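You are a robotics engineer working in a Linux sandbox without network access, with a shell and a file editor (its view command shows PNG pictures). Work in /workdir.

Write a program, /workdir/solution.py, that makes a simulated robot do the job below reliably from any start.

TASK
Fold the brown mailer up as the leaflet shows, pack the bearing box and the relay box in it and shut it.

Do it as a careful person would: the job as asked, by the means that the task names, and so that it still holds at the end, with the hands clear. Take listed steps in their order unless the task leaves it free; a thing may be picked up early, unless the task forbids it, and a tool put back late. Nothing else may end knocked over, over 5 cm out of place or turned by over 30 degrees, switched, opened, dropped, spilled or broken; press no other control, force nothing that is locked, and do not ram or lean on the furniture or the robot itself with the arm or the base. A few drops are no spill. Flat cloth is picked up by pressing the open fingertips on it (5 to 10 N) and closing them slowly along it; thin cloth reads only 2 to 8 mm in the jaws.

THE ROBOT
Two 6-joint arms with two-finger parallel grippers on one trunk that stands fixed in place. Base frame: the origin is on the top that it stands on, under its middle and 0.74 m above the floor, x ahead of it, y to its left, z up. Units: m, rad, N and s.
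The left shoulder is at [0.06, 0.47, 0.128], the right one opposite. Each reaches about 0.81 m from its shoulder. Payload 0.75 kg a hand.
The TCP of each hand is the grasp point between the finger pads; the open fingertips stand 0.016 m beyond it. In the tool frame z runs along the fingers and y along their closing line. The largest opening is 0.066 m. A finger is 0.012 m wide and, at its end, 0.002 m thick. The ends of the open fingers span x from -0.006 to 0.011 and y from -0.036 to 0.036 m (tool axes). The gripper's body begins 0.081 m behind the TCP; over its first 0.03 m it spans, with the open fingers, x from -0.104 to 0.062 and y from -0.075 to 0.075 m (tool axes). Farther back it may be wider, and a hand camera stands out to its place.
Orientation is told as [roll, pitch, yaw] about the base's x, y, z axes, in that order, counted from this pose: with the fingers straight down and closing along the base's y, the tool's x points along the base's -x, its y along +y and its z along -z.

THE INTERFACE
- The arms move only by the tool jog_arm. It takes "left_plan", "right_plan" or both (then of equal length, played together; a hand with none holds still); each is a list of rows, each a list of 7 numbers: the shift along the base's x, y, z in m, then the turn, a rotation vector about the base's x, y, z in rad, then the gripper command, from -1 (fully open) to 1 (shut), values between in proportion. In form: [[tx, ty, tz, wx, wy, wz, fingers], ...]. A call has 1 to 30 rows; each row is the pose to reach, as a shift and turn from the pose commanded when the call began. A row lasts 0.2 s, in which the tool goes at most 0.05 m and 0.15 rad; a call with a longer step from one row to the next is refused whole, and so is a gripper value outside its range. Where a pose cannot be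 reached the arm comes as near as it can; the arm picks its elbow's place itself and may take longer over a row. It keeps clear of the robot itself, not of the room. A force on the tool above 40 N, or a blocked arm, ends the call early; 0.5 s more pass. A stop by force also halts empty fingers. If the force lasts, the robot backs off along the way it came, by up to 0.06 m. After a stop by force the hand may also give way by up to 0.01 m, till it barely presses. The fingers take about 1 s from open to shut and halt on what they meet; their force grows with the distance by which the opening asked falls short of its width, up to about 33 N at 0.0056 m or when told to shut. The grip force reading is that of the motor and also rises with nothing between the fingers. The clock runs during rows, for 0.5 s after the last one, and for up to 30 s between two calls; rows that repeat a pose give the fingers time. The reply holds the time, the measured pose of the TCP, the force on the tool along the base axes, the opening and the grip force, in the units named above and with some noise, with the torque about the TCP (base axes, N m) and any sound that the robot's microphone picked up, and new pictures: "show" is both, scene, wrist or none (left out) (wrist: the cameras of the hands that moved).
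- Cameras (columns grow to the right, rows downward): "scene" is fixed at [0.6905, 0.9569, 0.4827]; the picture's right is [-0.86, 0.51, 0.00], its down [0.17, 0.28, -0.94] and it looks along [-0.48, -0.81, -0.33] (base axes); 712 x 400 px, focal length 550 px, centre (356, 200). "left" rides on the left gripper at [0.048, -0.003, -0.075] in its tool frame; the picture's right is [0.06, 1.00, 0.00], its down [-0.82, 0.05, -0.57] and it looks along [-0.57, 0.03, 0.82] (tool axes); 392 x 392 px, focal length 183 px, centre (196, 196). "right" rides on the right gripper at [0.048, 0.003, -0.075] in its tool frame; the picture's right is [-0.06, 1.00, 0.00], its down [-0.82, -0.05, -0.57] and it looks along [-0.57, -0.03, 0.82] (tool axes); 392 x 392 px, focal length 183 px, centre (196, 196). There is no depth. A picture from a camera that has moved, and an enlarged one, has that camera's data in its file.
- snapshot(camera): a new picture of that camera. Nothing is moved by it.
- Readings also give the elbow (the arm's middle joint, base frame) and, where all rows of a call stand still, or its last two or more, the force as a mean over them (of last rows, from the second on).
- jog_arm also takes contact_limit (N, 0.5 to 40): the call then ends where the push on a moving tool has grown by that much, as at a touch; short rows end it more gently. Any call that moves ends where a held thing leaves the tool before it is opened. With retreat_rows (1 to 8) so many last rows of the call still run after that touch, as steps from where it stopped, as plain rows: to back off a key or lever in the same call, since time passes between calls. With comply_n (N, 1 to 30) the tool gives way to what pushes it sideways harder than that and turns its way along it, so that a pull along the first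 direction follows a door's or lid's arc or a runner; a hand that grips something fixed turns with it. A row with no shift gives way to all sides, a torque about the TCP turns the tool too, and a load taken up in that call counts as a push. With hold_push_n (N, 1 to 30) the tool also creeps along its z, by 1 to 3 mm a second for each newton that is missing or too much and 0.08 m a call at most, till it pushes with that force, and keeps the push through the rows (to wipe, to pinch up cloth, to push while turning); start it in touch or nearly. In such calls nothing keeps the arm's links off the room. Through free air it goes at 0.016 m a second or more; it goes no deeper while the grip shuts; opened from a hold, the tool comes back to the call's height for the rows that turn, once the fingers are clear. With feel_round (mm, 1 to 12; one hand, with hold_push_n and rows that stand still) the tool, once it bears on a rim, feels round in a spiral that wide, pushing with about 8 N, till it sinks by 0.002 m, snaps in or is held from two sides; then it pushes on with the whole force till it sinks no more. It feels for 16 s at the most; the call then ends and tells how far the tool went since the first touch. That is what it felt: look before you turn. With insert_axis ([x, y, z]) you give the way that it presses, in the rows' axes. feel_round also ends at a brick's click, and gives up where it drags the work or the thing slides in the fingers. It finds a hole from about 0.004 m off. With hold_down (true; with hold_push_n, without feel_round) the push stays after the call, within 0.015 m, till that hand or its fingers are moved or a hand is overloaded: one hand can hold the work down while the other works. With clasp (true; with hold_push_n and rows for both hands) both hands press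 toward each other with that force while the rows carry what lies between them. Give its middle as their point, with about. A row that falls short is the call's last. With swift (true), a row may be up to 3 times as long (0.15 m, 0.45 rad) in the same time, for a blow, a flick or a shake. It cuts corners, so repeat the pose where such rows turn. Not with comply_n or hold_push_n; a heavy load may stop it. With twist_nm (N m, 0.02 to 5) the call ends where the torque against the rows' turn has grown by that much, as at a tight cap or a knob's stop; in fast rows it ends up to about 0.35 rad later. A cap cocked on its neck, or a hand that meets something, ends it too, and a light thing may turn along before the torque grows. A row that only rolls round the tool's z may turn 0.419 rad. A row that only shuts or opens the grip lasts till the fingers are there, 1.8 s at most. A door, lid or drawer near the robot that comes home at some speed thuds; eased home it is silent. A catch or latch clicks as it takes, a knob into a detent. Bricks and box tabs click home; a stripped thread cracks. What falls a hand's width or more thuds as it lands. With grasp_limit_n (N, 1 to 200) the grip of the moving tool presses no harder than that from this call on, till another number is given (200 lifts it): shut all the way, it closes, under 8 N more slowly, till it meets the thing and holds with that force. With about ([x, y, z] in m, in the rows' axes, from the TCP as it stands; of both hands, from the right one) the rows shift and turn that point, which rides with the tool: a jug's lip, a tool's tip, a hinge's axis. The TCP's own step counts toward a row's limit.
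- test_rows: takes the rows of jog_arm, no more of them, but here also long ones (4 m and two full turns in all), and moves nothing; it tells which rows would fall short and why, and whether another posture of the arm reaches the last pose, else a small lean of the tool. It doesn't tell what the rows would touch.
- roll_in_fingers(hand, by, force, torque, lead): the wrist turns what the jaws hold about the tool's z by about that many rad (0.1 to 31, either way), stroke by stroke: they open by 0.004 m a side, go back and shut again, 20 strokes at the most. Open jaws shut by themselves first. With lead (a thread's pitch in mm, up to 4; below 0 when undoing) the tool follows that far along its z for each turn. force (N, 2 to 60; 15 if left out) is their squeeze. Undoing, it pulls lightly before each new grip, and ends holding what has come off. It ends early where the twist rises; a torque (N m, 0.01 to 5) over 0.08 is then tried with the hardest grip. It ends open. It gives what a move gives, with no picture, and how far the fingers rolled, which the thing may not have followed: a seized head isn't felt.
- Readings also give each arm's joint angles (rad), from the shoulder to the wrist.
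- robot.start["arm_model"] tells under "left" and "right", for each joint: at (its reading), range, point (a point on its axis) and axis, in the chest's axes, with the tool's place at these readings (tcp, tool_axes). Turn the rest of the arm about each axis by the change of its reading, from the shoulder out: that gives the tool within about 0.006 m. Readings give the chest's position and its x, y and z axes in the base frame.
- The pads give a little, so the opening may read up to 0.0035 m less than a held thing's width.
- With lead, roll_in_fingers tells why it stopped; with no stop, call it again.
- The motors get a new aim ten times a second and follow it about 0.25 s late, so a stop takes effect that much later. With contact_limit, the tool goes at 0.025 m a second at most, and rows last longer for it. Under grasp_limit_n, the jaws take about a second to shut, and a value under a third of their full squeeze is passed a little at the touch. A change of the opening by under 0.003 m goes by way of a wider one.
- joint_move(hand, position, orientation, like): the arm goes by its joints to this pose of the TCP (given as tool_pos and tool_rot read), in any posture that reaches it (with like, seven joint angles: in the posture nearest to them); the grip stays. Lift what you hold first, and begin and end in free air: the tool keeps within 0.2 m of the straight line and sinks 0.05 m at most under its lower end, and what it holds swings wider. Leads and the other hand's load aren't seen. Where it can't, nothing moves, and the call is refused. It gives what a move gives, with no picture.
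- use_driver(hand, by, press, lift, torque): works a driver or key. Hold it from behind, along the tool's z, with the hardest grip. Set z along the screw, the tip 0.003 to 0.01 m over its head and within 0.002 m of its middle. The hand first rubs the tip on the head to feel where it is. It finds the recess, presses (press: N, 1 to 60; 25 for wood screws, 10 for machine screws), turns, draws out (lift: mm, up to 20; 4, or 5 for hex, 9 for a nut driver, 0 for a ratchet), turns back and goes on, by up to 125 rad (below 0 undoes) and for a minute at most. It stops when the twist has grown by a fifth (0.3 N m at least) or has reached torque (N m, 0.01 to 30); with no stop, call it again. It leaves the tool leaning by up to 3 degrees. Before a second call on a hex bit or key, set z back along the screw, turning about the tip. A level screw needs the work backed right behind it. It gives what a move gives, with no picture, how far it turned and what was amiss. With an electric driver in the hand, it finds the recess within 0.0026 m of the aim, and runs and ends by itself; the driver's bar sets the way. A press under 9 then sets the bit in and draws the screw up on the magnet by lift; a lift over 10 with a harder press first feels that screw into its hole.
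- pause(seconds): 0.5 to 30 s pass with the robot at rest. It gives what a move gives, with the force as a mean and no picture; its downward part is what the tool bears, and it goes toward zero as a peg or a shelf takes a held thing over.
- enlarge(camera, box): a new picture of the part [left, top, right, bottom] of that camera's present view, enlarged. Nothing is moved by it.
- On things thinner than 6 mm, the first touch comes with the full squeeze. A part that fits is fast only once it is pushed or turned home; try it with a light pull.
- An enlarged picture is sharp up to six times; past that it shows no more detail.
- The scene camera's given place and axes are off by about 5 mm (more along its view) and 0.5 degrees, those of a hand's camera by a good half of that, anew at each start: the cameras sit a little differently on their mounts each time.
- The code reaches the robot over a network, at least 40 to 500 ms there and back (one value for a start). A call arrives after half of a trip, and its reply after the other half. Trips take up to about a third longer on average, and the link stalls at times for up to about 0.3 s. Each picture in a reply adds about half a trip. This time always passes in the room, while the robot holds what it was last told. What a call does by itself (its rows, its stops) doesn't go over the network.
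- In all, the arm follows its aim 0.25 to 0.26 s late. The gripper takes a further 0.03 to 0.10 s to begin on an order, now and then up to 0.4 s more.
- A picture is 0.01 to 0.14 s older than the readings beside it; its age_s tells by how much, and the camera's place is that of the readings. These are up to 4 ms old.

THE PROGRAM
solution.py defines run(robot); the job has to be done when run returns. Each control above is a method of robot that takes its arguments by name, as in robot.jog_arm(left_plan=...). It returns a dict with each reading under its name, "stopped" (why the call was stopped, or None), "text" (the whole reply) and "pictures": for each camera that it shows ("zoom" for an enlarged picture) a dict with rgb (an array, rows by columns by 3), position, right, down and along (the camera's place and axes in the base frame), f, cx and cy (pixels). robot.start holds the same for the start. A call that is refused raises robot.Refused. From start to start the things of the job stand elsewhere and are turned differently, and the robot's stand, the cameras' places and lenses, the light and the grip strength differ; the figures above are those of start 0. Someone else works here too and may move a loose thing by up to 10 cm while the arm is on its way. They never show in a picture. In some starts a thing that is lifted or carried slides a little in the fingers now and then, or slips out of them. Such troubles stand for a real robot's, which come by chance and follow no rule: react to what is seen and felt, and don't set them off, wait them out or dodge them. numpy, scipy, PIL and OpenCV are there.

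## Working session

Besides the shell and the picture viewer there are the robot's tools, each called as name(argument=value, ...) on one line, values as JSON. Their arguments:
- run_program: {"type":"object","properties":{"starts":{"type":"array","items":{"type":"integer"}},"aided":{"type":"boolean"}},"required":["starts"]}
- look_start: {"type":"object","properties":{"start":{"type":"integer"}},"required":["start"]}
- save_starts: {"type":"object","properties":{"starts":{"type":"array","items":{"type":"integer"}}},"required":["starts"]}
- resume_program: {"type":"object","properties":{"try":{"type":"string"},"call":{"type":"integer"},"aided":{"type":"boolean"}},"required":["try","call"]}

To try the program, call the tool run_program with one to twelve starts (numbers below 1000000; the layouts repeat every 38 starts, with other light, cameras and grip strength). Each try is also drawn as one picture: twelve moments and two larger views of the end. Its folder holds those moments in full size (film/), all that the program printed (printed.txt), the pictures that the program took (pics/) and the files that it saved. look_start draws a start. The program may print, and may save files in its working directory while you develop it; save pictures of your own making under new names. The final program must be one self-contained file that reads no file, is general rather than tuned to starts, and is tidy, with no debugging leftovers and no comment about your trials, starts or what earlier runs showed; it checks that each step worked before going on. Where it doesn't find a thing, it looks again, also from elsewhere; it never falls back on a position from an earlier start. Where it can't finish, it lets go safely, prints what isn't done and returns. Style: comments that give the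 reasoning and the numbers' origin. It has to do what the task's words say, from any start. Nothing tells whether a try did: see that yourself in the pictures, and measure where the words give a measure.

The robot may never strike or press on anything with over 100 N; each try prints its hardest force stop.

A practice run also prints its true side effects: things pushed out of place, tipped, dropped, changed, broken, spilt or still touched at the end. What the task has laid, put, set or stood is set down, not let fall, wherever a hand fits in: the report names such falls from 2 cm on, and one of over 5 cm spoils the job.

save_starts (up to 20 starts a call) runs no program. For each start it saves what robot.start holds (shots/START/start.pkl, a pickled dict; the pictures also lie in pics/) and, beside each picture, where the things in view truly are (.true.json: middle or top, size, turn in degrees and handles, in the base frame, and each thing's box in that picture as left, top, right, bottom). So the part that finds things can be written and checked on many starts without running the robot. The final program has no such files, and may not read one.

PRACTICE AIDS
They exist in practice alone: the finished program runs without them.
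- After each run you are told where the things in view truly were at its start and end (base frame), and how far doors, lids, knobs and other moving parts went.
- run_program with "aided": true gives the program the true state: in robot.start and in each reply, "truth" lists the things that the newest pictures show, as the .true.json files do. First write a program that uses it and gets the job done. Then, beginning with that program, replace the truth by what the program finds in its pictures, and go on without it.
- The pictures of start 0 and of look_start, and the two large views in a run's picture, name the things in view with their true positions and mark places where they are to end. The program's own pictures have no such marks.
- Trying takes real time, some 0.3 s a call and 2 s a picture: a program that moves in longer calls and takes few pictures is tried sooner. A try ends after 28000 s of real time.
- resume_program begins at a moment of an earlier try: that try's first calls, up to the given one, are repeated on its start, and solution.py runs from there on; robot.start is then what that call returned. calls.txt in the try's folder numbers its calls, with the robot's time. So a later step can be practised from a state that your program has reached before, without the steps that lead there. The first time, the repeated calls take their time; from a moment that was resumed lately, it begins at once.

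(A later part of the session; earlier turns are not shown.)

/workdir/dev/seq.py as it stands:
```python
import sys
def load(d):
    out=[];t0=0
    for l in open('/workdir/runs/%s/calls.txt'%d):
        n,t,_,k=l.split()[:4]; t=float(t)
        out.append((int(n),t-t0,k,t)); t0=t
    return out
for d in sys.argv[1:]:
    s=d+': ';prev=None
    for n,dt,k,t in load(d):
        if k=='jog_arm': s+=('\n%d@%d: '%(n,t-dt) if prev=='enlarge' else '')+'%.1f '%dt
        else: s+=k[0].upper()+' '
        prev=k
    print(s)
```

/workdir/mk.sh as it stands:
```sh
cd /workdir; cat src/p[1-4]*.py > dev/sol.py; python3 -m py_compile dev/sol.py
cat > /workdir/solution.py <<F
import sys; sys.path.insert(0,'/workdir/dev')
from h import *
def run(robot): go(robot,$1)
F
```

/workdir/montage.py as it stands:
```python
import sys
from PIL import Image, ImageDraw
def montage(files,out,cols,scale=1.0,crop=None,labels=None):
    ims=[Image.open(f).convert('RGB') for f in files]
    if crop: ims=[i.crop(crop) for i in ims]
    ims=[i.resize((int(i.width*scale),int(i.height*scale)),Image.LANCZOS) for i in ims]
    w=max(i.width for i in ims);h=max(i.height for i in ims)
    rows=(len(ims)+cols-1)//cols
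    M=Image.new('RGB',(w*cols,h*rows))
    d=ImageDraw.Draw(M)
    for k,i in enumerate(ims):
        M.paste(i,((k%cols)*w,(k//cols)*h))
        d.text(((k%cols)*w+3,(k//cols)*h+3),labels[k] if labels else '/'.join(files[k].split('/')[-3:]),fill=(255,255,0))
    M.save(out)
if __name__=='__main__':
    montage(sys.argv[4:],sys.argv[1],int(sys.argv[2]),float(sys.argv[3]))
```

```bash
cd /workdir && python3 dev/seq.py 128_start15215 | tail -14; python3 dev/seq.py 128_start15209; sed -n '/    def pinch_up/,/    def fold_front(/p;/    def raise_back/,/    def hold(/p' src/p4_job.py; ls runs/128_start15215/pics/*.png | tail -22
```

```text
204@433: 11.6 2.8 1.3 1.0 2.1 1.9 S E 
212@455: 2.5 1.2 S E 
216@459: 1.8 1.3 S E 
220@463: 4.1 1.3 6.9 4.2 2.0 3.8 S E S E 
230@487: 4.7 2.4 4.5 2.5 2.2 1.1 1.8 2.9 1.8 1.7 3.6 S E 
243@517: 2.2 1.6 1.6 1.2 1.7 2.0 1.4 S E 
252@530: 3.6 1.4 1.5 1.7 2.5 3.7 S E 
260@545: 4.1 1.2 6.9 4.2 2.1 3.6 S E 
268@568: 2.6 1.0 3.6 1.2 S S E 
275@578: 5.1 1.5 2.0 1.3 1.3 S E 
282@590: 4.6 2.5 3.2 1.0 1.7 3.2 1.6 S E 
291@608: 11.8 S E 
294@621: 12.0 S E 
297@634: 11.8 1.5 4.0 
128_start15209: 3.2 S S E 
5@3: 4.6 S S 2.2 S S 2.3 S S 2.0 S S 2.2 S S 2.9 S S E 
24@24: 4.3 S 2.8 S 1.9 1.1 0.8 1.5 1.4 1.8 S 2.0 3.4 4.2 S 3.5 S 2.6 3.4 1.0 S S E 
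47@60: 3.7 1.2 0.7 3.2 1.4 3.4 S S E 
56@74: 3.7 1.1 0.9 2.0 1.3 3.4 S S E 
65@86: 2.5 1.1 1.0 1.6 2.9 1.4 1.2 2.0 S S E 
76@100: 3.5 1.2 1.1 1.1 1.4 1.1 2.0 2.6 1.5 1.6 1.8 5.1 P 4.8 3.3 S S E 
94@153: 3.8 1.4 1.2 0.9 1.0 S E 
101@161: 3.2 1.4 0.9 1.2 1.0 1.5 3.4 1.0 1.4 3.6 S E 
113@180: 3.2 1.3 1.2 1.0 1.5 2.8 1.1 1.4 3.5 S E 
124@197: 4.2 1.0 6.6 0.8 2.1 3.2 S E 
132@215: 1.8 3.0 5.7 P 4.4 3.1 S E 
140@244: 2.2 3.4 3.0 1.4 1.1 1.1 0.9 S E 
149@257: 3.5 1.4 1.1 1.0 1.5 3.3 1.5 1.4 3.7 S E 
160@276: 3.4 1.4 1.1 1.0 1.6 3.2 1.0 1.4 3.8 S E 
171@294: 4.3 1.0 6.6 0.7 2.2 3.3 S E 
179@312: 1.4 2.6 5.8 P 4.2 3.4 S E 
187@340: 2.2 3.2 1.0 S S E 
193@347: 2.7 3.0 3.2 S E 
198@356: 4.4 3.0 4.6 E 
202@368: 11.3 2.5 1.0 0.7 1.9 1.7 S E 
210@387: 1.9 1.0 S E 
214@390: 1.5 0.9 S E 
218@393: 3.7 1.0 6.6 3.9 1.8 3.4 S E S E 
228@414: 4.1 2.1 4.2 2.2 2.7 0.8 1.5 2.7 1.0 1.5 3.4 S E 
241@440: 1.8 1.2 1.2 0.9 1.4 1.7 1.0 S E 
250@449: 3.3 1.2 1.2 0.9 2.2 3.4 S E 
258@461: 3.7 0.9 6.6 4.0 1.8 3.3 S E 
266@482: 4.8 2.2 4.2 2.2 2.4 1.0 1.5 2.2 1.5 1.6 3.3 S E 
279@509: 1.8 1.2 1.2 0.9 1.5 1.7 1.0 S E 
288@518: 2.0 0.8 3.3 1.0 S S E 
295@526: 4.8 1.2 1.2 0.8 1.6 1.4 3.4 S S E 
305@540: 5.4 S 1.8 1.2 0.8 2.5 1.5 6.6 0.8 S 1.0 S 3.8 2.6 0.7 2.2 1.3 2.0 S E 
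325@575: 2.0 3.4 4.8 S 2.2 S 1.8 1.1 0.8 1.9 1.3 1.4 1.8 S 1.0 S 3.8 1.8 2.7 1.4 2.2 1.3 1.2 S E 
350@613: 2.0 3.4 5.0 S 1.8 1.2 0.7 4.2 1.4 6.6 0.7 S 1.0 S 4.0 1.7 2.8 1.4 1.8 1.3 1.4 S E 
373@656: 2.1 3.4 3.2 1.2 1.1 1.5 1.0 S E 
382@669: 2.0 2.5 6.7 1.1 3.8 2.4 S E 
390@688: 2.4 4.2 2.6 3.9 1.1 S E 
397@702: 1.7 3.4 1.0 S S E 
403@709: 3.5 1.3 1.2 0.9 1.0 S E 
410@717: 1.9 2.8 6.6 1.2 3.7 2.4 S E 
418@735: 2.4 4.3 2.6 3.9 1.2 S E 
425@750: 3.2 3.0 6.6 3.1 5.0 2.2 S E 
433@773: 3.0 3.1 1.9 2.8 P 2.6 1.8 1.7 S E 
443@801: 3.4 6.0 1.8 5.7 1.6 1.9 S E 
451@821: 15.0 3.4 1.0 S S E 
457@841: 3.9 1.3 5.6 2.8 1.2 3.6 S S E 
466@859: 1.6 1.1 
    def pinch_up(self, arm, crease, free, force=13, squeeze=7):
        """Raise a flat panel's edge by some 15 degrees, so that a finger fits under it.

        One fingertip presses just inside the crease, the other closes lightly on
        the edge, and the hand rolls about the first. A lean of 2.3 degrees puts the
        second just over the table. Squeezing too lightly it slips off the edge, too
        hard it jumps it, so each try varies lean, squeeze and its margin from the edge.
        """
        name = crease.panel + ("" if crease is FRONT else arm.mark)
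        for attempt in range(12):
            margin, lean = (3, 2, 4, 1, 2)[attempt % 5], (2.3, 3, 3, 3.5)[attempt % 4]
            self.press({arm: crease.goal(crease.length + margin - OPEN, 4, lean, OPEN, -1)}, (0, 0, -20))
            out = (arm.goal.x - crease.x) * crease.along_x + (arm.goal.y - crease.y) * crease.along_y
            z, gap = arm.goal.z, 46
            self.go({arm: crease.goal(out, z, lean, gap, (margin - OPEN) / gap, -2, -20)},
                    dwell=3, grasp_limit_n=squeeze * (1, 0.79, 1)[attempt % 3])
            self.go({arm: [crease.goal(out, z, lean - 42.3 * share, gap, (margin + 4 * share - OPEN) / gap,
                                       2 * share - 2, (20 - force) * share - 20)
                           for share in np.linspace(0, 1, 12)[1:]]})
            self.go({arm: arm.goal.but(gap=OPEN, finger=-1)})
            self.lift([arm], 50, grasp_limit_n=200)
            if self.look(free, {name: (-3, 15, 36)})[name] > 9:
                return
        raise Failed("the %s would not come up" % crease.panel)

    def fold_front(self):
    def raise_back(self):
        """Raise back wall and lid by the right ear, and leave the right hand clamping it.

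        The flap lies under the mast, so the left hand first pulls the blank out by
        its front wall, and brings it back while the lid rises.
        """
        puller, lifter = self.left, self.right
        self.look(self.arms)
        for _ in range(4):
            # One hand always keeps hold, as the floor may overhang the table's edge.
            if not 1 < puller.width < 6:
                self.grip_front(puller)
            if not lifter.goal.gap:
                eased = self.here(lifter, push=NO_PUSH)
                self.go({lifter: [eased, eased.but(gap=24), eased.by(y=-15, z=60, gap=24, back=0)]})
            if self.pull_out(puller, lifter) and self.lift_by_ear(puller, lifter):
                eased = self.here(puller, push=NO_PUSH)
                self.go({puller: [eased.but(gap=36), eased.by(x=20, z=50, gap=36)]})
                if self.look([puller], {"back": (30, 90, 96), "lid": (-24, 0, 12)})["back"] > 82:
                    return
        raise Failed("the back wall is not up")

    def grip_front(self, arm):
        wall = self.mailer.angles["front"]
        self.go({arm: [self.here(arm, z=100, gap=30), front_grip(wall, 30, 45, 85, 28)]}, trim=0.7)
        self.go({arm: [front_grip(wall, gap, 45, 34, 28) for gap in (30, 0)]}, dwell=2)

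    def pull_out(self, puller, watcher):
        """Pull the blank forward by its front wall; True if the flap is then clear of the mast."""
        far = on_table(CLEAR_OF_MAST, 0, 90)
        self.go({puller: self.moved(puller, self.here(puller, z=36.5, push=NO_PUSH), far),
                 watcher: self.moved(watcher, HOME.but(y=50), far)}, 50, dwell=1)
        self.mailer.frame = far
        # A lid that has been let go, or has leant on the mast, sinks back.
        sunk = {"back": (0, 9, 60), "lid": (-12, 0, 12)} if self.mailer.angles["back"] > 3 else {}
        self.look([watcher], sunk, move=False)
        # A floor that tilts at the table's edge is seen too far back; the hand on its wall knows better.
        error = self.here(puller).y - front_grip(86, 0, 45, 34).y
        if error < -6 and puller.width > 1:
            self.mailer.frame = self.mailer.frame @ on_table(0, error, 0)
        return self.mailer.frame[0, 3] > CLEAR_OF_MAST - 12

    def lift_by_ear(self, puller, lifter):
        """Swing the back wall up and bring the blank home; False if the lid stayed behind."""
        wall = front_grip(88, 0, 45, 34, 28)

        def swing(start, end):
            plans = {puller: [], lifter: []}
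            for angle in np.linspace(start, end, int((end - start) / 1.5) + 1)[1:]:
                x = max(self.safe_x - 10, np.interp(angle, [30, 45, 80], [CLEAR_OF_MAST, 290, 170]))
                force = 4 * sin(angle + 35)     # the crease's 140 N mm on the ear's lever
                # A floor that lies wholly past the table's edge is carried back over it, or it would catch.
                rise = min(angle / 2, np.interp(x - self.first_x, [140, 165], [0, 10]))
                goals = {lifter: ear_grip(angle, 0, push=(0, -force, 0)),
                         puller: wall.but(push=(0, force, np.interp(angle, [60, 80], [0, -3])))}
                for arm, goal in goals.items():
                    plans[arm].append(self.moved(arm, goal.by(z=rise), on_table(x, 0, 90)))
            return self.go(plans)

        angle = max(0, self.mailer.angles["back"])
        self.go({lifter: [Goal(120, 70, 100, 90, 5, 15, 30), ear_grip(angle, 30, 45)]}, trim=0.7)
        self.go({lifter: [ear_grip(angle, 30), ear_grip(angle, 0)]}, dwell=2)
        if lifter.width < 0.8:      # card reads about 2 mm
            return False
        if angle < 20:
            swing(angle, 30)
            angle, self.mailer = 30, self.mailer.folded({"back": 30})
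            # If the ear has slid in the fingers, the flap would be run against the mast's foot.
            seen, agreement = recognise([self.scene_view()], self.mailer, {"back": (0, 27, 39)}, False)
            if agreement > 0.38 and seen.angles["back"] < 17:
                return False
        arrived = swing(angle, 90)
        self.mailer.frame = BENCH @ on_table(*(self.here(puller, BENCH).place - wall.place)[:2], 0)
        if arrived:
            self.go({lifter: ear_grip(92, 0, push=(0, -3, -15)),
                     puller: self.here(puller, push=(0, 3, -3))}, 25)
            self.go({lifter: self.here(lifter, push=(0, 0, -15)), puller: self.here(puller, push=NO_PUSH)})
        return arrived

    def raise_side(self, arm):
        """Lift the side flap by its raised edge until the outer wall stands; it sinks back to 50."""
        outer, inner = "outer" + arm.mark, "inner" + arm.mark
        for _ in range(3):
            panel = inverse(self.mailer.frame) @ self.mailer.panel_frames()[NAMES.index(inner)]
            edge = carry(panel, (217.5 * arm.side, 0, 0))
            x, z, lean, depth = abs(edge[0]) - 93.3, edge[2] - HALF_CARD, 14, min(13, edge[2] - 5)
            radius, first = np.hypot(x, z), np.degrees(np.arctan2(z, x))

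            def at(angle, shorter, push=0):
                return Goal(93.3 + (radius - shorter) * cos(angle) + HALF_CARD - depth * sin(lean), -5,
                            HALF_CARD + (radius - shorter) * sin(angle) - depth * cos(lean),
                            90, lean, max(-22, -angle / 2), 40, 1, (-push * cos(angle), 0, 0))

            self.go({arm: [Goal(190, -5, 100, 60, gap=40), at(first, 0).by(x=12, z=30)]}, trim=0.7)
            self.go({arm: at(first, 0).by(x=12)})
            # The flap's two creases give under the push, which shortens it by 7 mm.
            arc = [at(angle, min(7, (angle - first) / 2.5), 2) for angle in np.linspace(first, 105, 11)]
            self.go({arm: arc}, 40, dwell=15)
            self.go({arm: [at(angle, 5) for angle in (95, 85, 75, 65)] + [at(60, -30)]})
            if self.look([arm], {outer: (0, 51, 72), inner: (0, 21, 51)})[outer] > 35:
                return
        raise Failed("a side wall would not come up")

    def ease_back(self):
        """Let the clamped back wall out to 86 degrees: past 90 its corner blocks the wall's top."""
        arm = self.right
        for _ in range(4):
            excess = np.clip(self.mailer.angles["back"] - 86, -7, 7)
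            if abs(excess) < 2:
                return
            goal = self.here(arm, push=(0, 0, -8))
            x, y, z = carry(hinge(np.array([0, 54, HALF_CARD]), -X_AXIS * np.radians(excess)), goal.place)
            self.go({arm: goal.but(y=y, z=z, back=goal.back + excess)}, 10, dwell=2)
            self.look([self.left], {"back": (78, 87, 96)})

    def roll_side(self, arm):
        """Roll the inner wall over the ears and lock it; each of its two tabs clicks when it is home."""
        wall = [name + arm.mark for name in ("outer", "top", "inner", "front ear", "back ear")]
        # Unlocked, all three creases spring back to about half.
        sprung = dict(zip(wall, ((36, 52, 93), (39, 51, 93), (39, 51, 99))))
        clicks = self.clicks
        for attempt in range(4):
            self.check_hold()
            squeezed = self.roll_over(arm) and self.lock_tabs(arm)
            self.go({arm: self.here(arm, push=NO_PUSH, gap=26)})
            self.go({arm: [arm.goal, Goal(88, 3, 85, 90, 0, -15, 26)]}, grasp_limit_n=200)
            self.mailer = self.mailer.folded(dict.fromkeys(wall, 90))
            if self.look([arm], sprung if self.clicks < clicks + 2 else {})[wall[0]] > 85 and squeezed:
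                self.mailer = self.mailer.folded(dict.fromkeys(wall, 90))
                self.seat_tabs(arm)
                if self.clicks >= clicks + 2 or attempt > 1:
                    self.look([arm])
                    return
        raise Failed("the tabs of a side wall are not in their slots")

    def roll_over(self, arm):
        """One finger bends the inner wall down inside the ears, the other keeps the outer wall up."""
        def at(x, z, lean, gap=32):
            return Goal(x, 10, z, 90, lean, -15, gap, -1)

        if self.mailer.angles["top" + arm.mark] < 30:
            self.go({arm: [at(170, 135, 15), at(180, 125, 20), at(175, 78, 20)]}, trim=0.6)
            self.go({arm: [at(150, 75, 25), at(100, 75, 28)]}, 50)
        else:
            # Once rolled and sprung back, the wall lies low: the outer finger has to pick it up.
            self.go({arm: [at(150, 130, 15), at(135, 105, 28, 52), at(125, 72, 36, 52)]}, trim=0.6)
            self.go({arm: [at(x, z, 38, 52) for x, z in ((85, 70), (68, 77), (58, 79))]}, 30)
        # Pressing near the fold takes so much force that the wall levers the ears into its own way.
        self.go({arm: [at(71, 74, 33), at(68, 64, 20), at(66, 54, 8), at(66, 45, 0)]}, 20, dwell=1)
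        # A finger that is still at the walls' height has jammed the inner wall on an ear.
        return self.here(arm).z < 56 and self.go({arm: [at(68, 33, 0, 30), at(71, 14, -4, 30)]}, 30, dwell=1)

    def lock_tabs(self, arm):
        """Squeeze the double wall, which brings the tabs over their slots, and slide them home."""
        squeeze = Goal(90, 10, 17, 90, 0, -15, 0)
        for lean in (-4, -7, -7):
            # The tabs ride over the floor, so the inner wall and its finger have to rise by 3 mm.
            self.go({arm: [Goal(71, 10, 13, 90, lean, -15, 26 - lean, -1),
                           Goal(84, 10, 18, 90, 0, -15, 13, -1)]}, 15, dwell=2)
            self.go({arm: squeeze}, dwell=4)
            if arm.width < 12:      # three layers of card
                self.go({arm: squeeze.but(z=9, push=(0, 0, -12))}, 10, dwell=4, grasp_limit_n=8)
                return True
        return False

    def seat_tabs(self, arm):
        """Press the wall's top level, which drives the tabs fully home."""
        flat = Goal(88, -25, 63, 0, 0, -15, 0)
        self.go({arm: flat.by(x=30, z=45)})
        self.press({arm: flat}, (0, 0, -20))
        self.lift([arm], 20)
        self.stand_back([arm])

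    def left_side(self):
        """The right hand still clamps the back ear, which holds both the back wall and the tray."""
        self.ease_back()
        self.raise_side(self.left)
        self.look([self.left], {"back": (78, 87, 96)}, move=False)
        self.ease_back()
        self.roll_side(self.left)

    def right_side(self):
        """The finished left wall now keeps the back wall up, and the left hand holds the tray by it."""
        arm = self.right
        self.hold(self.left)
        eased = self.here(arm, push=NO_PUSH)
        self.go({arm: [eased, eased.but(gap=20), eased.by(y=-25, z=60, gap=20)]})
        self.look([arm], {"back": (72, 84, 93)})
        self.raise_side(arm)
        self.roll_side(arm)
        self.let_go(self.left)

    def hold(self, arm):
runs/128_start15215/pics/266_zoom.png
runs/128_start15215/pics/267_left.png
runs/128_start15215/pics/268_zoom.png
runs/128_start15215/pics/281_left.png
runs/128_start15215/pics/282_zoom.png
runs/128_start15215/pics/291_left.png
runs/128_start15215/pics/292_zoom.png
runs/128_start15215/pics/299_right.png
runs/128_start15215/pics/300_zoom.png
runs/128_start15215/pics/308_right.png
runs/128_start15215/pics/309_zoom.png
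runs/128_start15215/pics/314_left.png
runs/128_start15215/pics/315_right.png
runs/128_start15215/pics/316_zoom.png
runs/128_start15215/pics/323_right.png
runs/128_start15215/pics/324_zoom.png
runs/128_start15215/pics/332_right.png
runs/128_start15215/pics/333_zoom.png
runs/128_start15215/pics/336_right.png
runs/128_start15215/pics/337_zoom.png
runs/128_start15215/pics/339_right.png
runs/128_start15215/pics/340_zoom.png
```

View /workdir/runs/128_start15215/film.png

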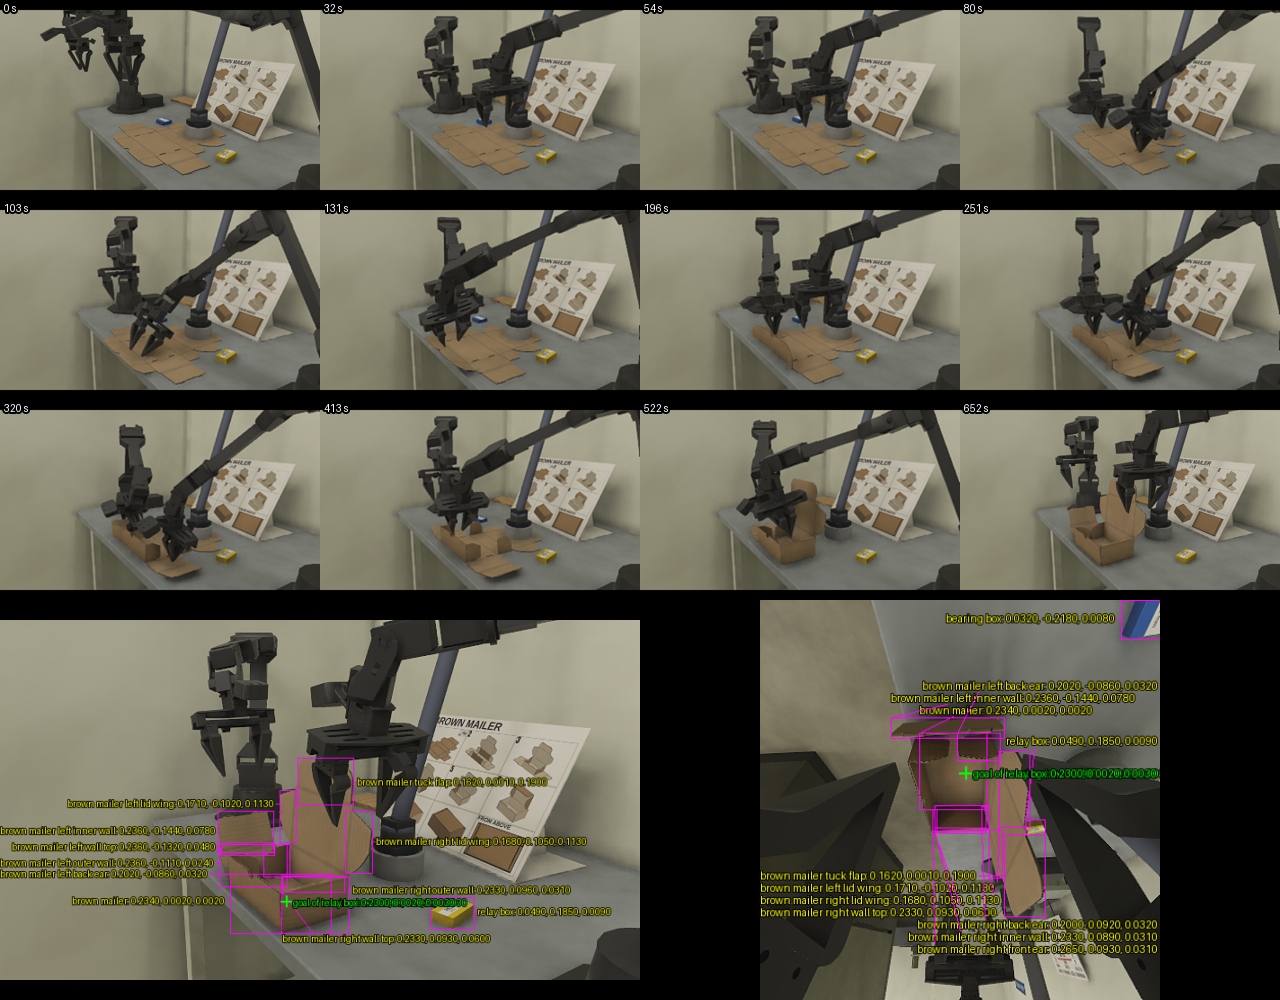

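```bash
cd /workdir && cat > solution.py <<'E'
def run(robot):
    print(robot.start["text"])
    robot.snapshot(camera="right")
    robot.snapshot(camera="left")
    robot.enlarge(camera="scene", box=[150,120,510,360])
E
P=runs/128_start15215/pics; python3 montage.py /tmp/m.png 4 1 $P/299_right.png $P/308_right.png $P/314_left.png $P/315_right.png $P/323_right.png $P/332_right.png $P/336_right.png $P/339_right.png; sed -n 258,292p runs/128_start15215/calls.txt | tr '\n' ';'
```

```text
258 545.1 s snapshot;259 545.5 s enlarge;260 549.6 s jog_arm;261 550.8 s jog_arm;262 557.7 s jog_arm;263 561.9 s jog_arm;264 564.0 s jog_arm;265 567.6 s jog_arm;266 568.0 s snapshot;267 568.4 s enlarge;268 571.0 s jog_arm;269 572.0 s jog_arm;270 575.6 s jog_arm;271 576.8 s jog_arm;272 577.1 s snapshot;273 577.6 s snapshot;274 578.0 s enlarge;275 583.1 s jog_arm;276 584.6 s jog_arm;277 586.6 s jog_arm;278 587.9 s jog_arm;279 589.2 s jog_arm;280 589.5 s snapshot;281 590.0 s enlarge;282 594.6 s jog_arm;283 597.1 s jog_arm;284 600.3 s jog_arm;285 601.3 s jog_arm;286 603.0 s jog_arm;287 606.2 s jog_arm;288 607.8 s jog_arm;289 608.2 s snapshot;290 608.7 s enlarge;291 620.5 s jog_arm;292 621.0 s snapshot;
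```

View /tmp/m.png

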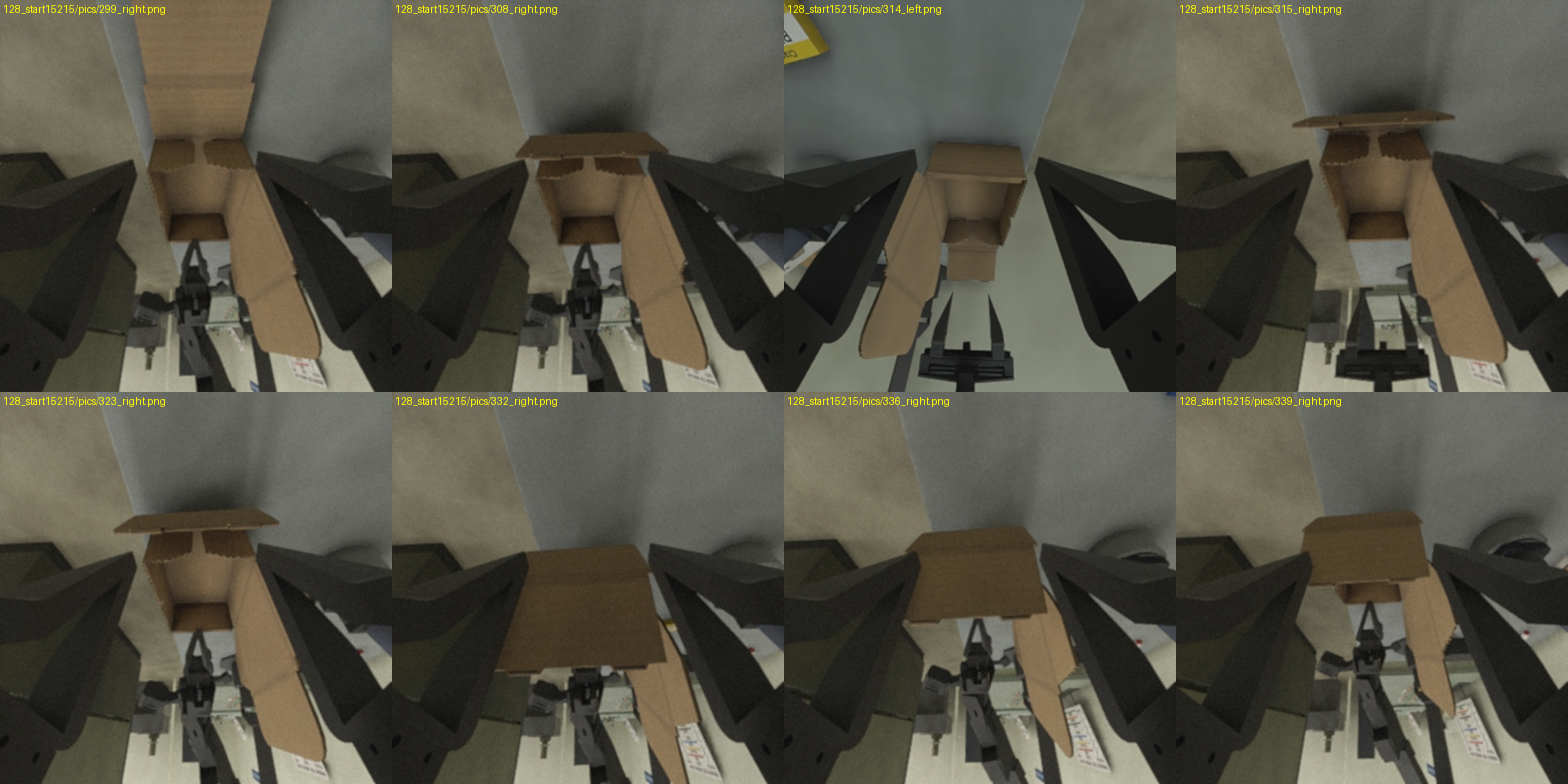

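resume_program(try="128_start15215", call=284)

```text
start 15215: the program ran to its end; ended at 602 s after 3 calls; force stops 1, the hardest at 40 N; side effects: spares mailer right side is still touched; spares mailer right roll is still touched; spares mailer right inner is still touched; spares mailer left roll is still touched; picture: runs/129_start15215/film.png
truly, at the start (base frame, m): brown mailer middle [0.168, -0.023, 0.002], turned 90.0 degrees; bearing box middle [0.031, -0.185, 0.008], turned 96.0 degrees; brown mailer inside top [0.164, -0.023, 0.003], turned 90.0 degrees; relay box middle [0.049, 0.185, 0.009], turned -166.0 degrees; brown mailer right front ear middle [0.25, 0.09, 0.002], turned to -0.0 degrees (shut 90.0, open 0.0); brown mailer left front ear middle [0.249, -0.137, 0.002], turned to -0.0 degrees (shut 90.0, open 0.0); brown mailer front wall middle [0.251, -0.023, 0.002], turned to 0.0 degrees (shut 90.0, open 0.0); brown mailer right outer wall middle [0.168, 0.1, 0.002], turned to -0.0 degrees (shut 90.0, open 0.0); brown mailer right wall top middle [0.168, 0.133, 0.002], turned to 0.0 degrees (shut 90.0, open 0.0); brown mailer left inner wall middle [0.167, -0.211, 0.002], turned to 0.0 degrees (shut 90.0, open 0.0); brown mailer right inner wall middle [0.168, 0.165, 0.002], turned to 0.0 degrees (shut 90.0, open 0.0); brown mailer left wall top middle [0.167, -0.179, 0.002], turned to 0.0 degrees (shut 90.0, open 0.0); brown mailer left outer wall middle [0.167, -0.146, 0.002], turned to -0.0 degrees (shut 90.0, open 0.0); brown mailer right back ear middle [0.086, 0.091, 0.002], turned to 0.0 degrees (shut 90.0, open 0.0); brown mailer left back ear middle [0.085, -0.137, 0.002], turned to 0.0 degrees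 (shut 90.0, open 0.0); brown mailer back wall middle [0.084, -0.023, 0.002], turned to -0.0 degrees (shut 90.0, open 0.0)
truly, at the end (base frame, m): brown mailer middle [0.238, 0.002, 0.002], turned 93.0 degrees; brown mailer inside top [0.234, 0.001, 0.003], turned 93.0 degrees; relay box middle [0.049, 0.185, 0.009], turned -166.0 degrees; brown mailer right wall top middle [0.234, 0.091, 0.06], turned to 93.4 degrees (shut 90.0, open 0.0); brown mailer left wall top middle [0.242, -0.09, 0.064], turned to 6.8 degrees (shut 90.0, open 0.0); brown mailer right outer wall middle [0.233, 0.095, 0.031], turned to 89.9 degrees (shut 90.0, open 0.0); brown mailer right front ear middle [0.266, 0.093, 0.031], turned to 90.5 degrees (shut 90.0, open 0.0); brown mailer left inner wall middle [0.242, -0.077, 0.093], turned to 17.3 degrees (shut 90.0, open 0.0); brown mailer left outer wall middle [0.242, -0.091, 0.031], turned to 91.4 degrees (shut 90.0, open 0.0); brown mailer right back ear middle [0.201, 0.09, 0.032], turned to 89.7 degrees (shut 90.0, open 0.0); brown mailer left back ear middle [0.208, -0.084, 0.032], turned to 105.1 degrees (shut 90.0, open 0.0); brown mailer left front ear middle [0.277, -0.075, 0.031], turned to 118.7 degrees (shut 90.0, open 0.0); brown mailer left lid wing middle [0.179, -0.105, 0.113], turned to 0.6 degrees (shut 90.0, open 0.0); brown mailer right lid wing middle [0.169, 0.102, 0.113], turned to 0.6 degrees (shut 90.0, open 0.0); brown mailer front wall middle [0.294, 0.004, 0.031], turned to 86.5 degrees (shut 90.0, open 0.0); brown mailer back wall middle [0.181, -0.001, 0.031], turned to 84.9 degrees (shut 90.0, open 0.0)
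truly, parts that move: brown mailer right front ear turns from 90 (shut) to 0 (open) degrees: -0 at the start, -27.8 to 157.3 on the way, 90.5 at the end; brown mailer left front ear turns from 90 (shut) to 0 (open) degrees: -0 at the start, -27.8 to 157.4 on the way, 118.7 at the end; brown mailer front wall turns from 90 (shut) to 0 (open) degrees: 0 at the start, 0 to 148.4 on the way, 86.5 at the end; brown mailer right outer wall turns from 90 (shut) to 0 (open) degrees: -0 at the start, -0.2 to 90.6 on the way, 89.9 at the end; brown mailer right wall top turns from 90 (shut) to 0 (open) degrees: 0 at the start, 0 to 97.9 on the way, 93.4 at the end; brown mailer left inner wall turns from 90 (shut) to 0 (open) degrees: 0 at the start, 0 to 39.7 on the way, 17.3 at the end; brown mailer right inner wall turns from 90 (shut) to 0 (open) degrees: 0 at the start, 0 to 109.1 on the way, 85.9 at the end; brown mailer left wall top turns from 90 (shut) to 0 (open) degrees: 0 at the start, 0 to 12.1 on the way, 6.8 at the end
time_s: 600.3
left_tool_pos: [0.2394, 0.1015, 0.0596]
left_tool_rot: [-0.759, -0.026, 0.002]
left_force: [1.1, 2.5, 3.4]
left_moment: [0.26, -0.05, -0.05]
left_grip_width: 0.0165
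left_grip_force: 21.0
left_joint angles: [0.922, 0.082, 0.0, 2.3, 1.34, 0.424, -0.265]
left_elbow: [0.1109, 0.403, 0.4219]
right_tool_pos: [0.2375, -0.1062, 0.0667]
right_tool_rot: [0.347, 0.187, -0.019]
right_force: [5.3, 3.4, 3.5]
right_moment: [-0.21, 0.14, 0.25]
right_grip_width: 0.0305
right_grip_force: 0.1
right_joint angles: [0.949, 0.173, 0.0, 1.969, 0.463, 0.862, 0.723]
right_elbow: [0.124, -0.3801, 0.413]
right joints allow a turn about the tool's z of: [2.269, -3.665]
chest position: [0.0, 0.0001, 0.1281]
chest axes: [[1.0, 0.0, 0.0001], [0.0, 1.0, 0.0], [-0.0001, 0.0, 1.0]]
stops so far: 1, the hardest at 40 N
stopped in row 12 (right hand): the force on the tool passed its limit at 40 N (the readings are from after the stop); the commanded pose is now the measured one
```

```bash
cd /workdir && ls runs/129_start15215/pics/*.png | tail -4; python3 montage.py /tmp/m.png 3 1 $(ls runs/129_start15215/pics/*.png | tail -3); sh mk.sh 'last=7'
```

```text
runs/129_start15215/pics/329_right.png
runs/129_start15215/pics/330_left.png
runs/129_start15215/pics/331_zoom.png
```

View /tmp/m.png

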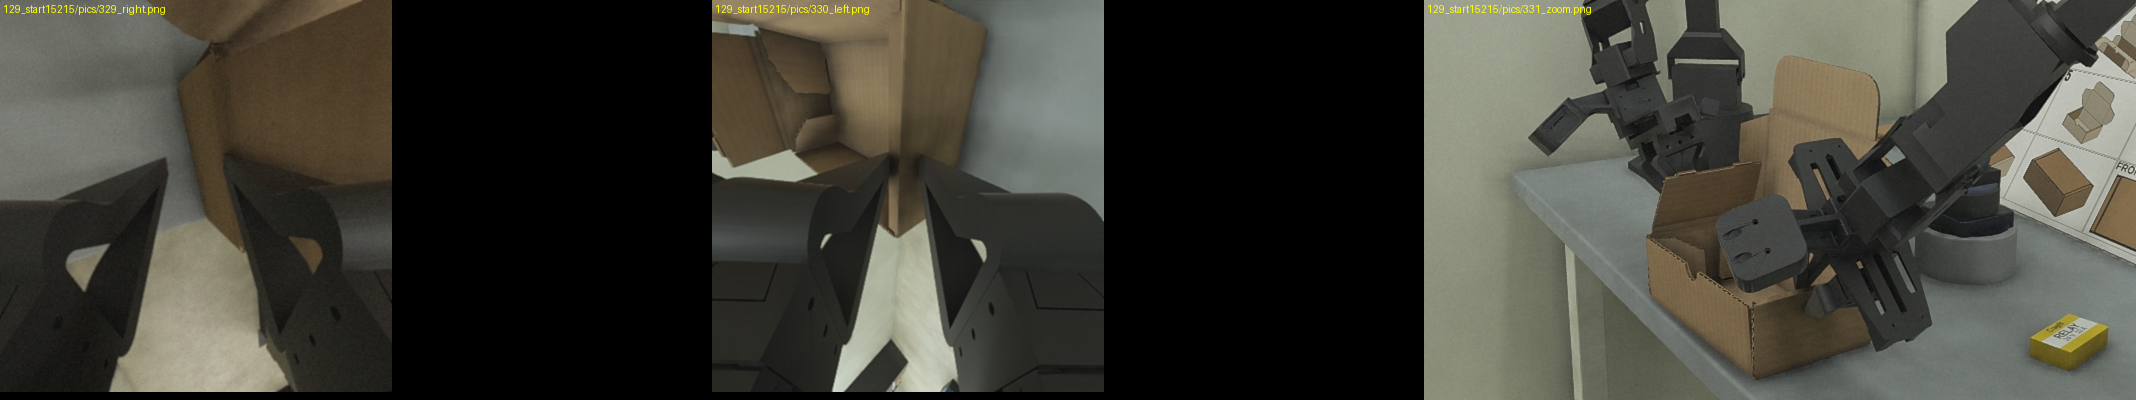

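run_program(starts=[15215,15209], aided=true)

```text
start 15215: the program ran to its end; ended at 651 s after 315 calls; force stops 0; side effects: none; picture: runs/130_start15215/film.png
truly, at the start (base frame, m): brown mailer middle [0.168, -0.023, 0.002], turned 90.0 degrees; bearing box middle [0.031, -0.185, 0.008], turned 96.0 degrees; brown mailer inside top [0.164, -0.023, 0.003], turned 90.0 degrees; relay box middle [0.049, 0.185, 0.009], turned -166.0 degrees; brown mailer right front ear middle [0.25, 0.09, 0.002], turned to -0.0 degrees (shut 90.0, open 0.0); brown mailer left front ear middle [0.249, -0.137, 0.002], turned to -0.0 degrees (shut 90.0, open 0.0); brown mailer front wall middle [0.251, -0.023, 0.002], turned to 0.0 degrees (shut 90.0, open 0.0); brown mailer right outer wall middle [0.168, 0.1, 0.002], turned to -0.0 degrees (shut 90.0, open 0.0); brown mailer right wall top middle [0.168, 0.133, 0.002], turned to 0.0 degrees (shut 90.0, open 0.0); brown mailer left inner wall middle [0.167, -0.211, 0.002], turned to 0.0 degrees (shut 90.0, open 0.0); brown mailer right inner wall middle [0.168, 0.165, 0.002], turned to 0.0 degrees (shut 90.0, open 0.0); brown mailer left wall top middle [0.167, -0.179, 0.002], turned to 0.0 degrees (shut 90.0, open 0.0); brown mailer left outer wall middle [0.167, -0.146, 0.002], turned to -0.0 degrees (shut 90.0, open 0.0); brown mailer right back ear middle [0.086, 0.091, 0.002], turned to 0.0 degrees (shut 90.0, open 0.0); brown mailer left back ear middle [0.085, -0.137, 0.002], turned to 0.0 degrees (shut 90.0, open 0.0); brown mailer back wall middle [0.084, -0.023, 0.002], turned to -0.0 degrees (shut 90.0, open 0.0)
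truly, at the end (base frame, m): brown mailer middle [0.22, -0.012, 0.002], turned 85.0 degrees; brown mailer inside top [0.216, -0.011, 0.003], turned 85.0 degrees; relay box middle [0.049, 0.185, 0.009], turned -166.0 degrees; brown mailer right lid wing middle [0.165, 0.097, 0.113], turned to 0.9 degrees (shut 90.0, open 0.0); brown mailer left lid wing middle [0.148, -0.11, 0.113], turned to 0.5 degrees (shut 90.0, open 0.0); brown mailer left wall top middle [0.212, -0.102, 0.061], turned to 87.5 degrees (shut 90.0, open 0.0); brown mailer right wall top middle [0.227, 0.078, 0.06], turned to 94.9 degrees (shut 90.0, open 0.0); brown mailer left outer wall middle [0.212, -0.105, 0.031], turned to 89.5 degrees (shut 90.0, open 0.0); brown mailer left front ear middle [0.244, -0.104, 0.031], turned to 89.4 degrees (shut 90.0, open 0.0); brown mailer left inner wall middle [0.213, -0.098, 0.032], turned to 91.8 degrees (shut 90.0, open 0.0); brown mailer right outer wall middle [0.227, 0.082, 0.031], turned to 89.5 degrees (shut 90.0, open 0.0); brown mailer left back ear middle [0.18, -0.099, 0.032], turned to 89.4 degrees (shut 90.0, open 0.0); brown mailer right back ear middle [0.194, 0.081, 0.032], turned to 89.4 degrees (shut 90.0, open 0.0); brown mailer right inner wall middle [0.227, 0.075, 0.031], turned to 85.4 degrees (shut 90.0, open 0.0); brown mailer right front ear middle [0.259, 0.076, 0.031], turned to 89.4 degrees (shut 90.0, open 0.0); brown mailer lid middle [0.157, -0.006, 0.113], turned to 0.1 degrees (shut 90.0, open 0.0)
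truly, parts that move: brown mailer right front ear turns from 90 (shut) to 0 (open) degrees: -0 at the start, -27.8 to 155.9 on the way, 89.4 at the end; brown mailer left front ear turns from 90 (shut) to 0 (open) degrees: -0 at the start, -27.8 to 159.3 on the way, 89.4 at the end; brown mailer front wall turns from 90 (shut) to 0 (open) degrees: 0 at the start, 0 to 148.4 on the way, 86.5 at the end; brown mailer right outer wall turns from 90 (shut) to 0 (open) degrees: -0 at the start, -0.2 to 90.5 on the way, 89.5 at the end; brown mailer right wall top turns from 90 (shut) to 0 (open) degrees: 0 at the start, 0 to 97.9 on the way, 94.9 at the end; brown mailer left inner wall turns from 90 (shut) to 0 (open) degrees: 0 at the start, 0 to 111.1 on the way, 91.8 at the end; brown mailer right inner wall turns from 90 (shut) to 0 (open) degrees: 0 at the start, 0 to 101 on the way, 85.4 at the end; brown mailer left wall top turns from 90 (shut) to 0 (open) degrees: 0 at the start, 0 to 94.7 on the way, 87.5 at the end

start 15209: the program ran to its end; ended at 560 s after 308 calls; force stops 0; side effects: none; picture: runs/130_start15209/film.png
truly, at the start (base frame, m): brown mailer middle [0.178, -0.018, 0.002], turned 53.0 degrees; bearing box middle [0.105, -0.254, 0.008], turned 98.0 degrees; brown mailer inside top [0.175, -0.016, 0.003], turned 53.0 degrees; relay box middle [-0.006, 0.265, 0.009], turned -6.0 degrees; brown mailer right inner wall middle [0.291, 0.133, 0.002], turned to 0.0 degrees (shut 90.0, open 0.0); brown mailer right wall top middle [0.271, 0.107, 0.002], turned to 0.0 degrees (shut 90.0, open 0.0); brown mailer right outer wall middle [0.252, 0.081, 0.002], turned to -0.0 degrees (shut 90.0, open 0.0); brown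 mailer right front ear middle [0.312, 0.024, 0.002], turned to -0.0 degrees (shut 90.0, open 0.0); brown mailer right back ear middle [0.18, 0.122, 0.002], turned to 0.0 degrees (shut 90.0, open 0.0); brown mailer front wall middle [0.245, -0.068, 0.002], turned to 0.0 degrees (shut 90.0, open 0.0); brown mailer left front ear middle [0.176, -0.158, 0.002], turned to -0.0 degrees (shut 90.0, open 0.0); brown mailer right lid wing middle [0.107, 0.164, 0.002], turned to 0.0 degrees (shut 90.0, open 0.0); brown mailer back wall middle [0.111, 0.032, 0.002], turned to -0.0 degrees (shut 90.0, open 0.0); brown mailer left outer wall middle [0.105, -0.117, 0.002], turned to -0.0 degrees (shut 90.0, open 0.0); brown mailer left wall top middle [0.085, -0.143, 0.002], turned to 0.0 degrees (shut 90.0, open 0.0); brown mailer lid middle [0.045, 0.081, 0.002], turned to -0.0 degrees (shut 90.0, open 0.0)
truly, at the end (base frame, m): brown mailer middle [0.211, -0.001, 0.002], turned 89.0 degrees; bearing box middle [0.108, -0.29, 0.008], turned 98.0 degrees; brown mailer inside top [0.207, -0.001, 0.003], turned 89.0 degrees; relay box middle [-0.006, 0.265, 0.009], turned -6.0 degrees; brown mailer right lid wing middle [0.149, 0.103, 0.113], turned to 0.6 degrees (shut 90.0, open 0.0); brown mailer left lid wing middle [0.146, -0.104, 0.113], turned to 0.5 degrees (shut 90.0, open 0.0); brown mailer left wall top middle [0.21, -0.092, 0.061], turned to 88.5 degrees (shut 90.0, open 0.0); brown mailer right wall top middle [0.212, 0.089, 0.06], turned to 92.9 degrees (shut 90.0, open 0.0); brown mailer left outer wall middle [0.21, -0.095, 0.031], turned to 89.5 degrees (shut 90.0, open 0.0); brown mailer right outer wall middle [0.212, 0.092, 0.031], turned to 89.5 degrees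 (shut 90.0, open 0.0); brown mailer left inner wall middle [0.21, -0.088, 0.032], turned to 90.8 degrees (shut 90.0, open 0.0); brown mailer left front ear middle [0.241, -0.092, 0.03], turned to 89.4 degrees (shut 90.0, open 0.0); brown mailer right inner wall middle [0.212, 0.085, 0.031], turned to 86.4 degrees (shut 90.0, open 0.0); brown mailer left back ear middle [0.177, -0.091, 0.032], turned to 89.4 degrees (shut 90.0, open 0.0); brown mailer right front ear middle [0.243, 0.088, 0.03], turned to 89.4 degrees (shut 90.0, open 0.0); brown mailer right back ear middle [0.179, 0.089, 0.032], turned to 89.4 degrees (shut 90.0, open 0.0)
truly, parts that move: brown mailer right inner wall turns from 90 (shut) to 0 (open) degrees: 0 at the start, 0 to 110.4 on the way, 86.4 at the end; brown mailer right wall top turns from 90 (shut) to 0 (open) degrees: 0 at the start, 0 to 98.1 on the way, 92.9 at the end; brown mailer right outer wall turns from 90 (shut) to 0 (open) degrees: -0 at the start, -0.2 to 90.5 on the way, 89.5 at the end; brown mailer right front ear turns from 90 (shut) to 0 (open) degrees: -0 at the start, -47.2 to 156.9 on the way, 89.4 at the end; brown mailer right back ear turns from 90 (shut) to 0 (open) degrees: 0 at the start, 0 to 172 on the way, 89.4 at the end; brown mailer front wall turns from 90 (shut) to 0 (open) degrees: 0 at the start, 0 to 153.3 on the way, 88.2 at the end; brown mailer left front ear turns from 90 (shut) to 0 (open) degrees: -0 at the start, -47.2 to 159 on the way, 89.4 at the end; brown mailer right lid wing turns from 90 (shut) to 0 (open) degrees: 0 at the start, 0 to 0.7 on the way, 0.6 at the end
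```

```bash
cd /workdir && cat src/p[1-4]*.py > solution.py; cat runs/130_*/out.txt; sed -n '/== 7/,$p' runs/130_start15215/log.txt | cut -c1-190
```

```text
cal [ 1.7 -3.2] -0.4 [ 30   1  -9 -41 -37 -87] [-0.5 -0.7  4. ] [ -1   7  -3 -47  24 -41] [-2.9 -1.7  8.4]
ok0@24 ok1@66 ok2@96 ok3@146 ok4@205 ok5@227 ok6@267 ok7@307 DONE t=560
cal [-6.6 -2.5] -0.9 [  2 -12   9  25   2  13] [ 1.5  1.6 -1.7] [-29 -15  18  47  46 -18] [-0.4  0.7 -0.9]
ok0@24 ok1@58 ok2@99 ok3@147 ok4@195 ok5@217 ok6@258   !! 275 let_go:1558/lift:802 ['stopped in row 4 (left hand): the held thing left the tool; the commanded pose is now the ']
  !! 311 let_go:1558/lift:802 ['stopped in row 4 (left hand): the held thing left the tool; the commanded pose is now the ']
ok7@314 DONE t=650
== 7 roll the right side wall
259 right_side:1523/hold:1537 +[121  -9 107] e[ 1 -1  0] F[7 5 0] w12 |  dM(0 -1 -0) t1
260 hold:1539/press:786 +[92 -8 70] e[2 0 0] F[-2 -1  4] w12 |  dM(0 0 -0) t1
261 hold:1539/press:790 +[91 -9 60] e[ 0 -1 -2] F[-1  1 11] w13 | 
262 hold:1539/press:797 +[90 -8 57] e[-1  0 -3] F[ 1 -4 21] w15 | 
263 right_side:1525 -[ 84   2 101] e[-2 -2  2] F[-3 -1 -6] w20 | 
264 look:826/stand_back:821 -[153 -12 133] e[-5 -1  3] F[-11  -5   2] w66 | 
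look 266 q0.58 0s M(220 1 86) back=85 err(0.5 -0.3 -0.6) top+:90/95 inner+:90/86
267 right_side:1527/raise_side:1432 -[224  -5  39] e[-1  0  1] F[-4 -2  4] w40 | 
268 right_side:1527/raise_side:1433 -[223  -6   9] e[-2 -1  1] F[-2  0  5] w40 | 
269 right_side:1527/raise_side:1436 -[ 76  -8 107] e[14 -3  6] F[12  6 -1] w40 | inner-=28 top-=8 outer-=86 dM(0 0 -0) t1
270 right_side:1527/raise_side:1436 -[ 62  -8 105] e[ 1 -3  5] F[11  5 -2] w40 | inner-=32 top-=10 outer-=90 dM(0 0 -0) t1
271 right_side:1527/raise_side:1437 -[168  -6 122] e[ 0 -1  1] F[-10  -6  -1] w40 | inner-=18 top-=1 outer-=49 dM(0 0 -0) t1
272 look:826/stand_back:821 -[160 -11 132] e[-1 -1  2] F[-11  -6   2] w66 |  dM(-0 1 -0) t1
look 274 q0.51 0s M(221 4 86) outer-=48 inner-=23 err(3.3 -2.5 -0.5) top+:91/95 inner-:23/18 inner+:90/86
275 let_go:1558/lift:802 +[81 -5 76] e[-4  0  0] F[-2 -3  2] w12 |  dM(-6 2 1) t0 !!
276 let_go:1558/lift:802 +[84 -5 74] e[-1  0 -3] F[-3 -2 -7] w12 -[163 -11 129] e[ 0 -1 -1] F[-11  -6   1] w66 | 
277 let_go:1559/stand_back:821 +[156  10 125] e[ 0 -1 -5] F[ 0  0 -7] w66 | 
278 look:826/stand_back:821 +[157  11 128] e[ 1  0 -2] F[-2 -2 -6] w66 -[163 -10 129] e[ 0 -1 -1] F[-9 -4  1] w66 | 
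look 281 q0.49 0s M(217 -6 87)  err(-0.9 -0.4 -1.2) top+:91/95 inner-:23/18 inner+:91/86
282 check_hold:1553/hold:1537 +[121  -8 106] e[ 0  0 -1] F[6 6 0] w12 | 
283 hold:1539/press:786 +[92 -9 69] e[ 1 -1 -1] F[-2 -2  5] w12 | 
284 hold:1539/press:790 +[91 -9 60] e[ 0 -1 -2] F[-2 -4  9] w13 |  dM(1 0 -0) t1
285 hold:1539/press:797 +[90 -8 57] e[ 0  0 -3] F[ 1 -4 23] w15 |  dM(0 0 -0) t2
286 look:826/stand_back:821 -[154 -12 129] e[ 1  0 -1] F[-8 -4 -2] w66 |  dM(0 0 -0) t2
look 288 q0.50 0s M(219 -1 87)  err(3.8 -2.9 -1.2) top+:91/95 inner-:23/18 inner+:90/85
289 roll_side:1462/roll_over:1480 -[175   9  78] e[ 0 -1  0] F[ 0 -1  5] w32 |  dM(0 0 -0) t2
290 roll_side:1462/roll_over:1481 -[101   8  74] e[ 1 -2 -1] F[9 4 2] w32 | outer-=88 dM(0 0 -0) t2
291 roll_side:1462/roll_over:1487 -[65  8 49] e[-1 -2  4] F[11  3  1] w32 | fear-=95 inner-=35 top-=89 outer-=90 dM(1 -1 -0) t1
292 roll_side:1462/roll_over:1489 -[69 10 18] e[-2  0  4] F[7 4 2] w32 | fear-=90 inner-=61 top-=95 outer-=89 bear-=89
293 roll_side:1462/lock_tabs:1496 -[84 10 18] e[0 0 0] F[-13  -6  -1] w14 | inner-=102 top-=72
294 roll_side:1462/lock_tabs:1498 -[92  9 18] e[ 2 -1  1] F[ 1 -1  6] w8 | inner-=111 top-=69 outer-=90
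295 roll_side:1462/lock_tabs:1500 -[92  9  6] e[ 2 -1 -3] F[-1 -1 12] w9 | inner-=100 top-=80 !!
296 right_side:1528/roll_side:1463 -[94  8  5] e[ 2 -1 -1] F[2 0 4] w27 | 
297 right_side:1528/roll_side:1464 -[86  2 84] e[-2 -1 -1] F[-1 -1 -7] w27 | 
298 look:826/stand_back:821 -[159 -10 129] e[ 0  0 -1] F[-10  -6   1] w66 | 
look 300 q0.43 0s M(218 -3 87)  err(0.8 -0.9 -0.8) top+:91/95 inner-:90/99 inner+:90/85 top-:90/80
301 roll_side:1468/seat_tabs:1507 -[116 -23 109] e[-2  2  1] F[10  6 -3] w0 | 
302 seat_tabs:1508/press:786 -[ 85 -23  74] e[-3  2  3] F[-1  0  4] w0 | 
303 seat_tabs:1508/press:786 -[ 88 -26  71] e[ 0 -1  0] F[-3 -1  5] w0 | 
304 seat_tabs:1508/press:790 -[ 87 -26  63] e[-1 -1  0] F[-2 -1 13] w0 | inner-=96 top-=84
305 seat_tabs:1508/press:797 -[ 87 -26  63] e[ 0  0 -1] F[ 6  4 22] w0 | inner-=92 top-=88
306 seat_tabs:1509/lift:802 -[ 90 -27  79] e[ 3 -1 -4] F[-1 -1 -7] w0 | 
307 seat_tabs:1510/stand_back:821 -[158 -11 127] e[ 1 -2 -3] F[-10  -5   1] w66 | 
308 look:826/stand_back:821 -[158 -11 129] e[ 1 -1 -1] F[-1 -1 -8] w66 | 
look 310 q0.51 0s M(218 -3 87)  err(0.0 -0.7 -0.8) inner+:91/85
311 let_go:1558/lift:802 +[85 -7 77] e[-2  0  1] F[ 0 -2  6] w12 |  dM(-11 4 -3) t0 !!
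312 let_go:1558/lift:802 +[86 -7 77] e[-1  0  0] F[ 2  2 -5] w12 -[158 -10 131] e[1 0 1] F[ 1  0 -6] w66 | 
313 let_go:1559/stand_back:821 +[162   6 127] e[-1  0 -3] F[ 0 -2 -8] w66 | 
314 wait:700 | 
```

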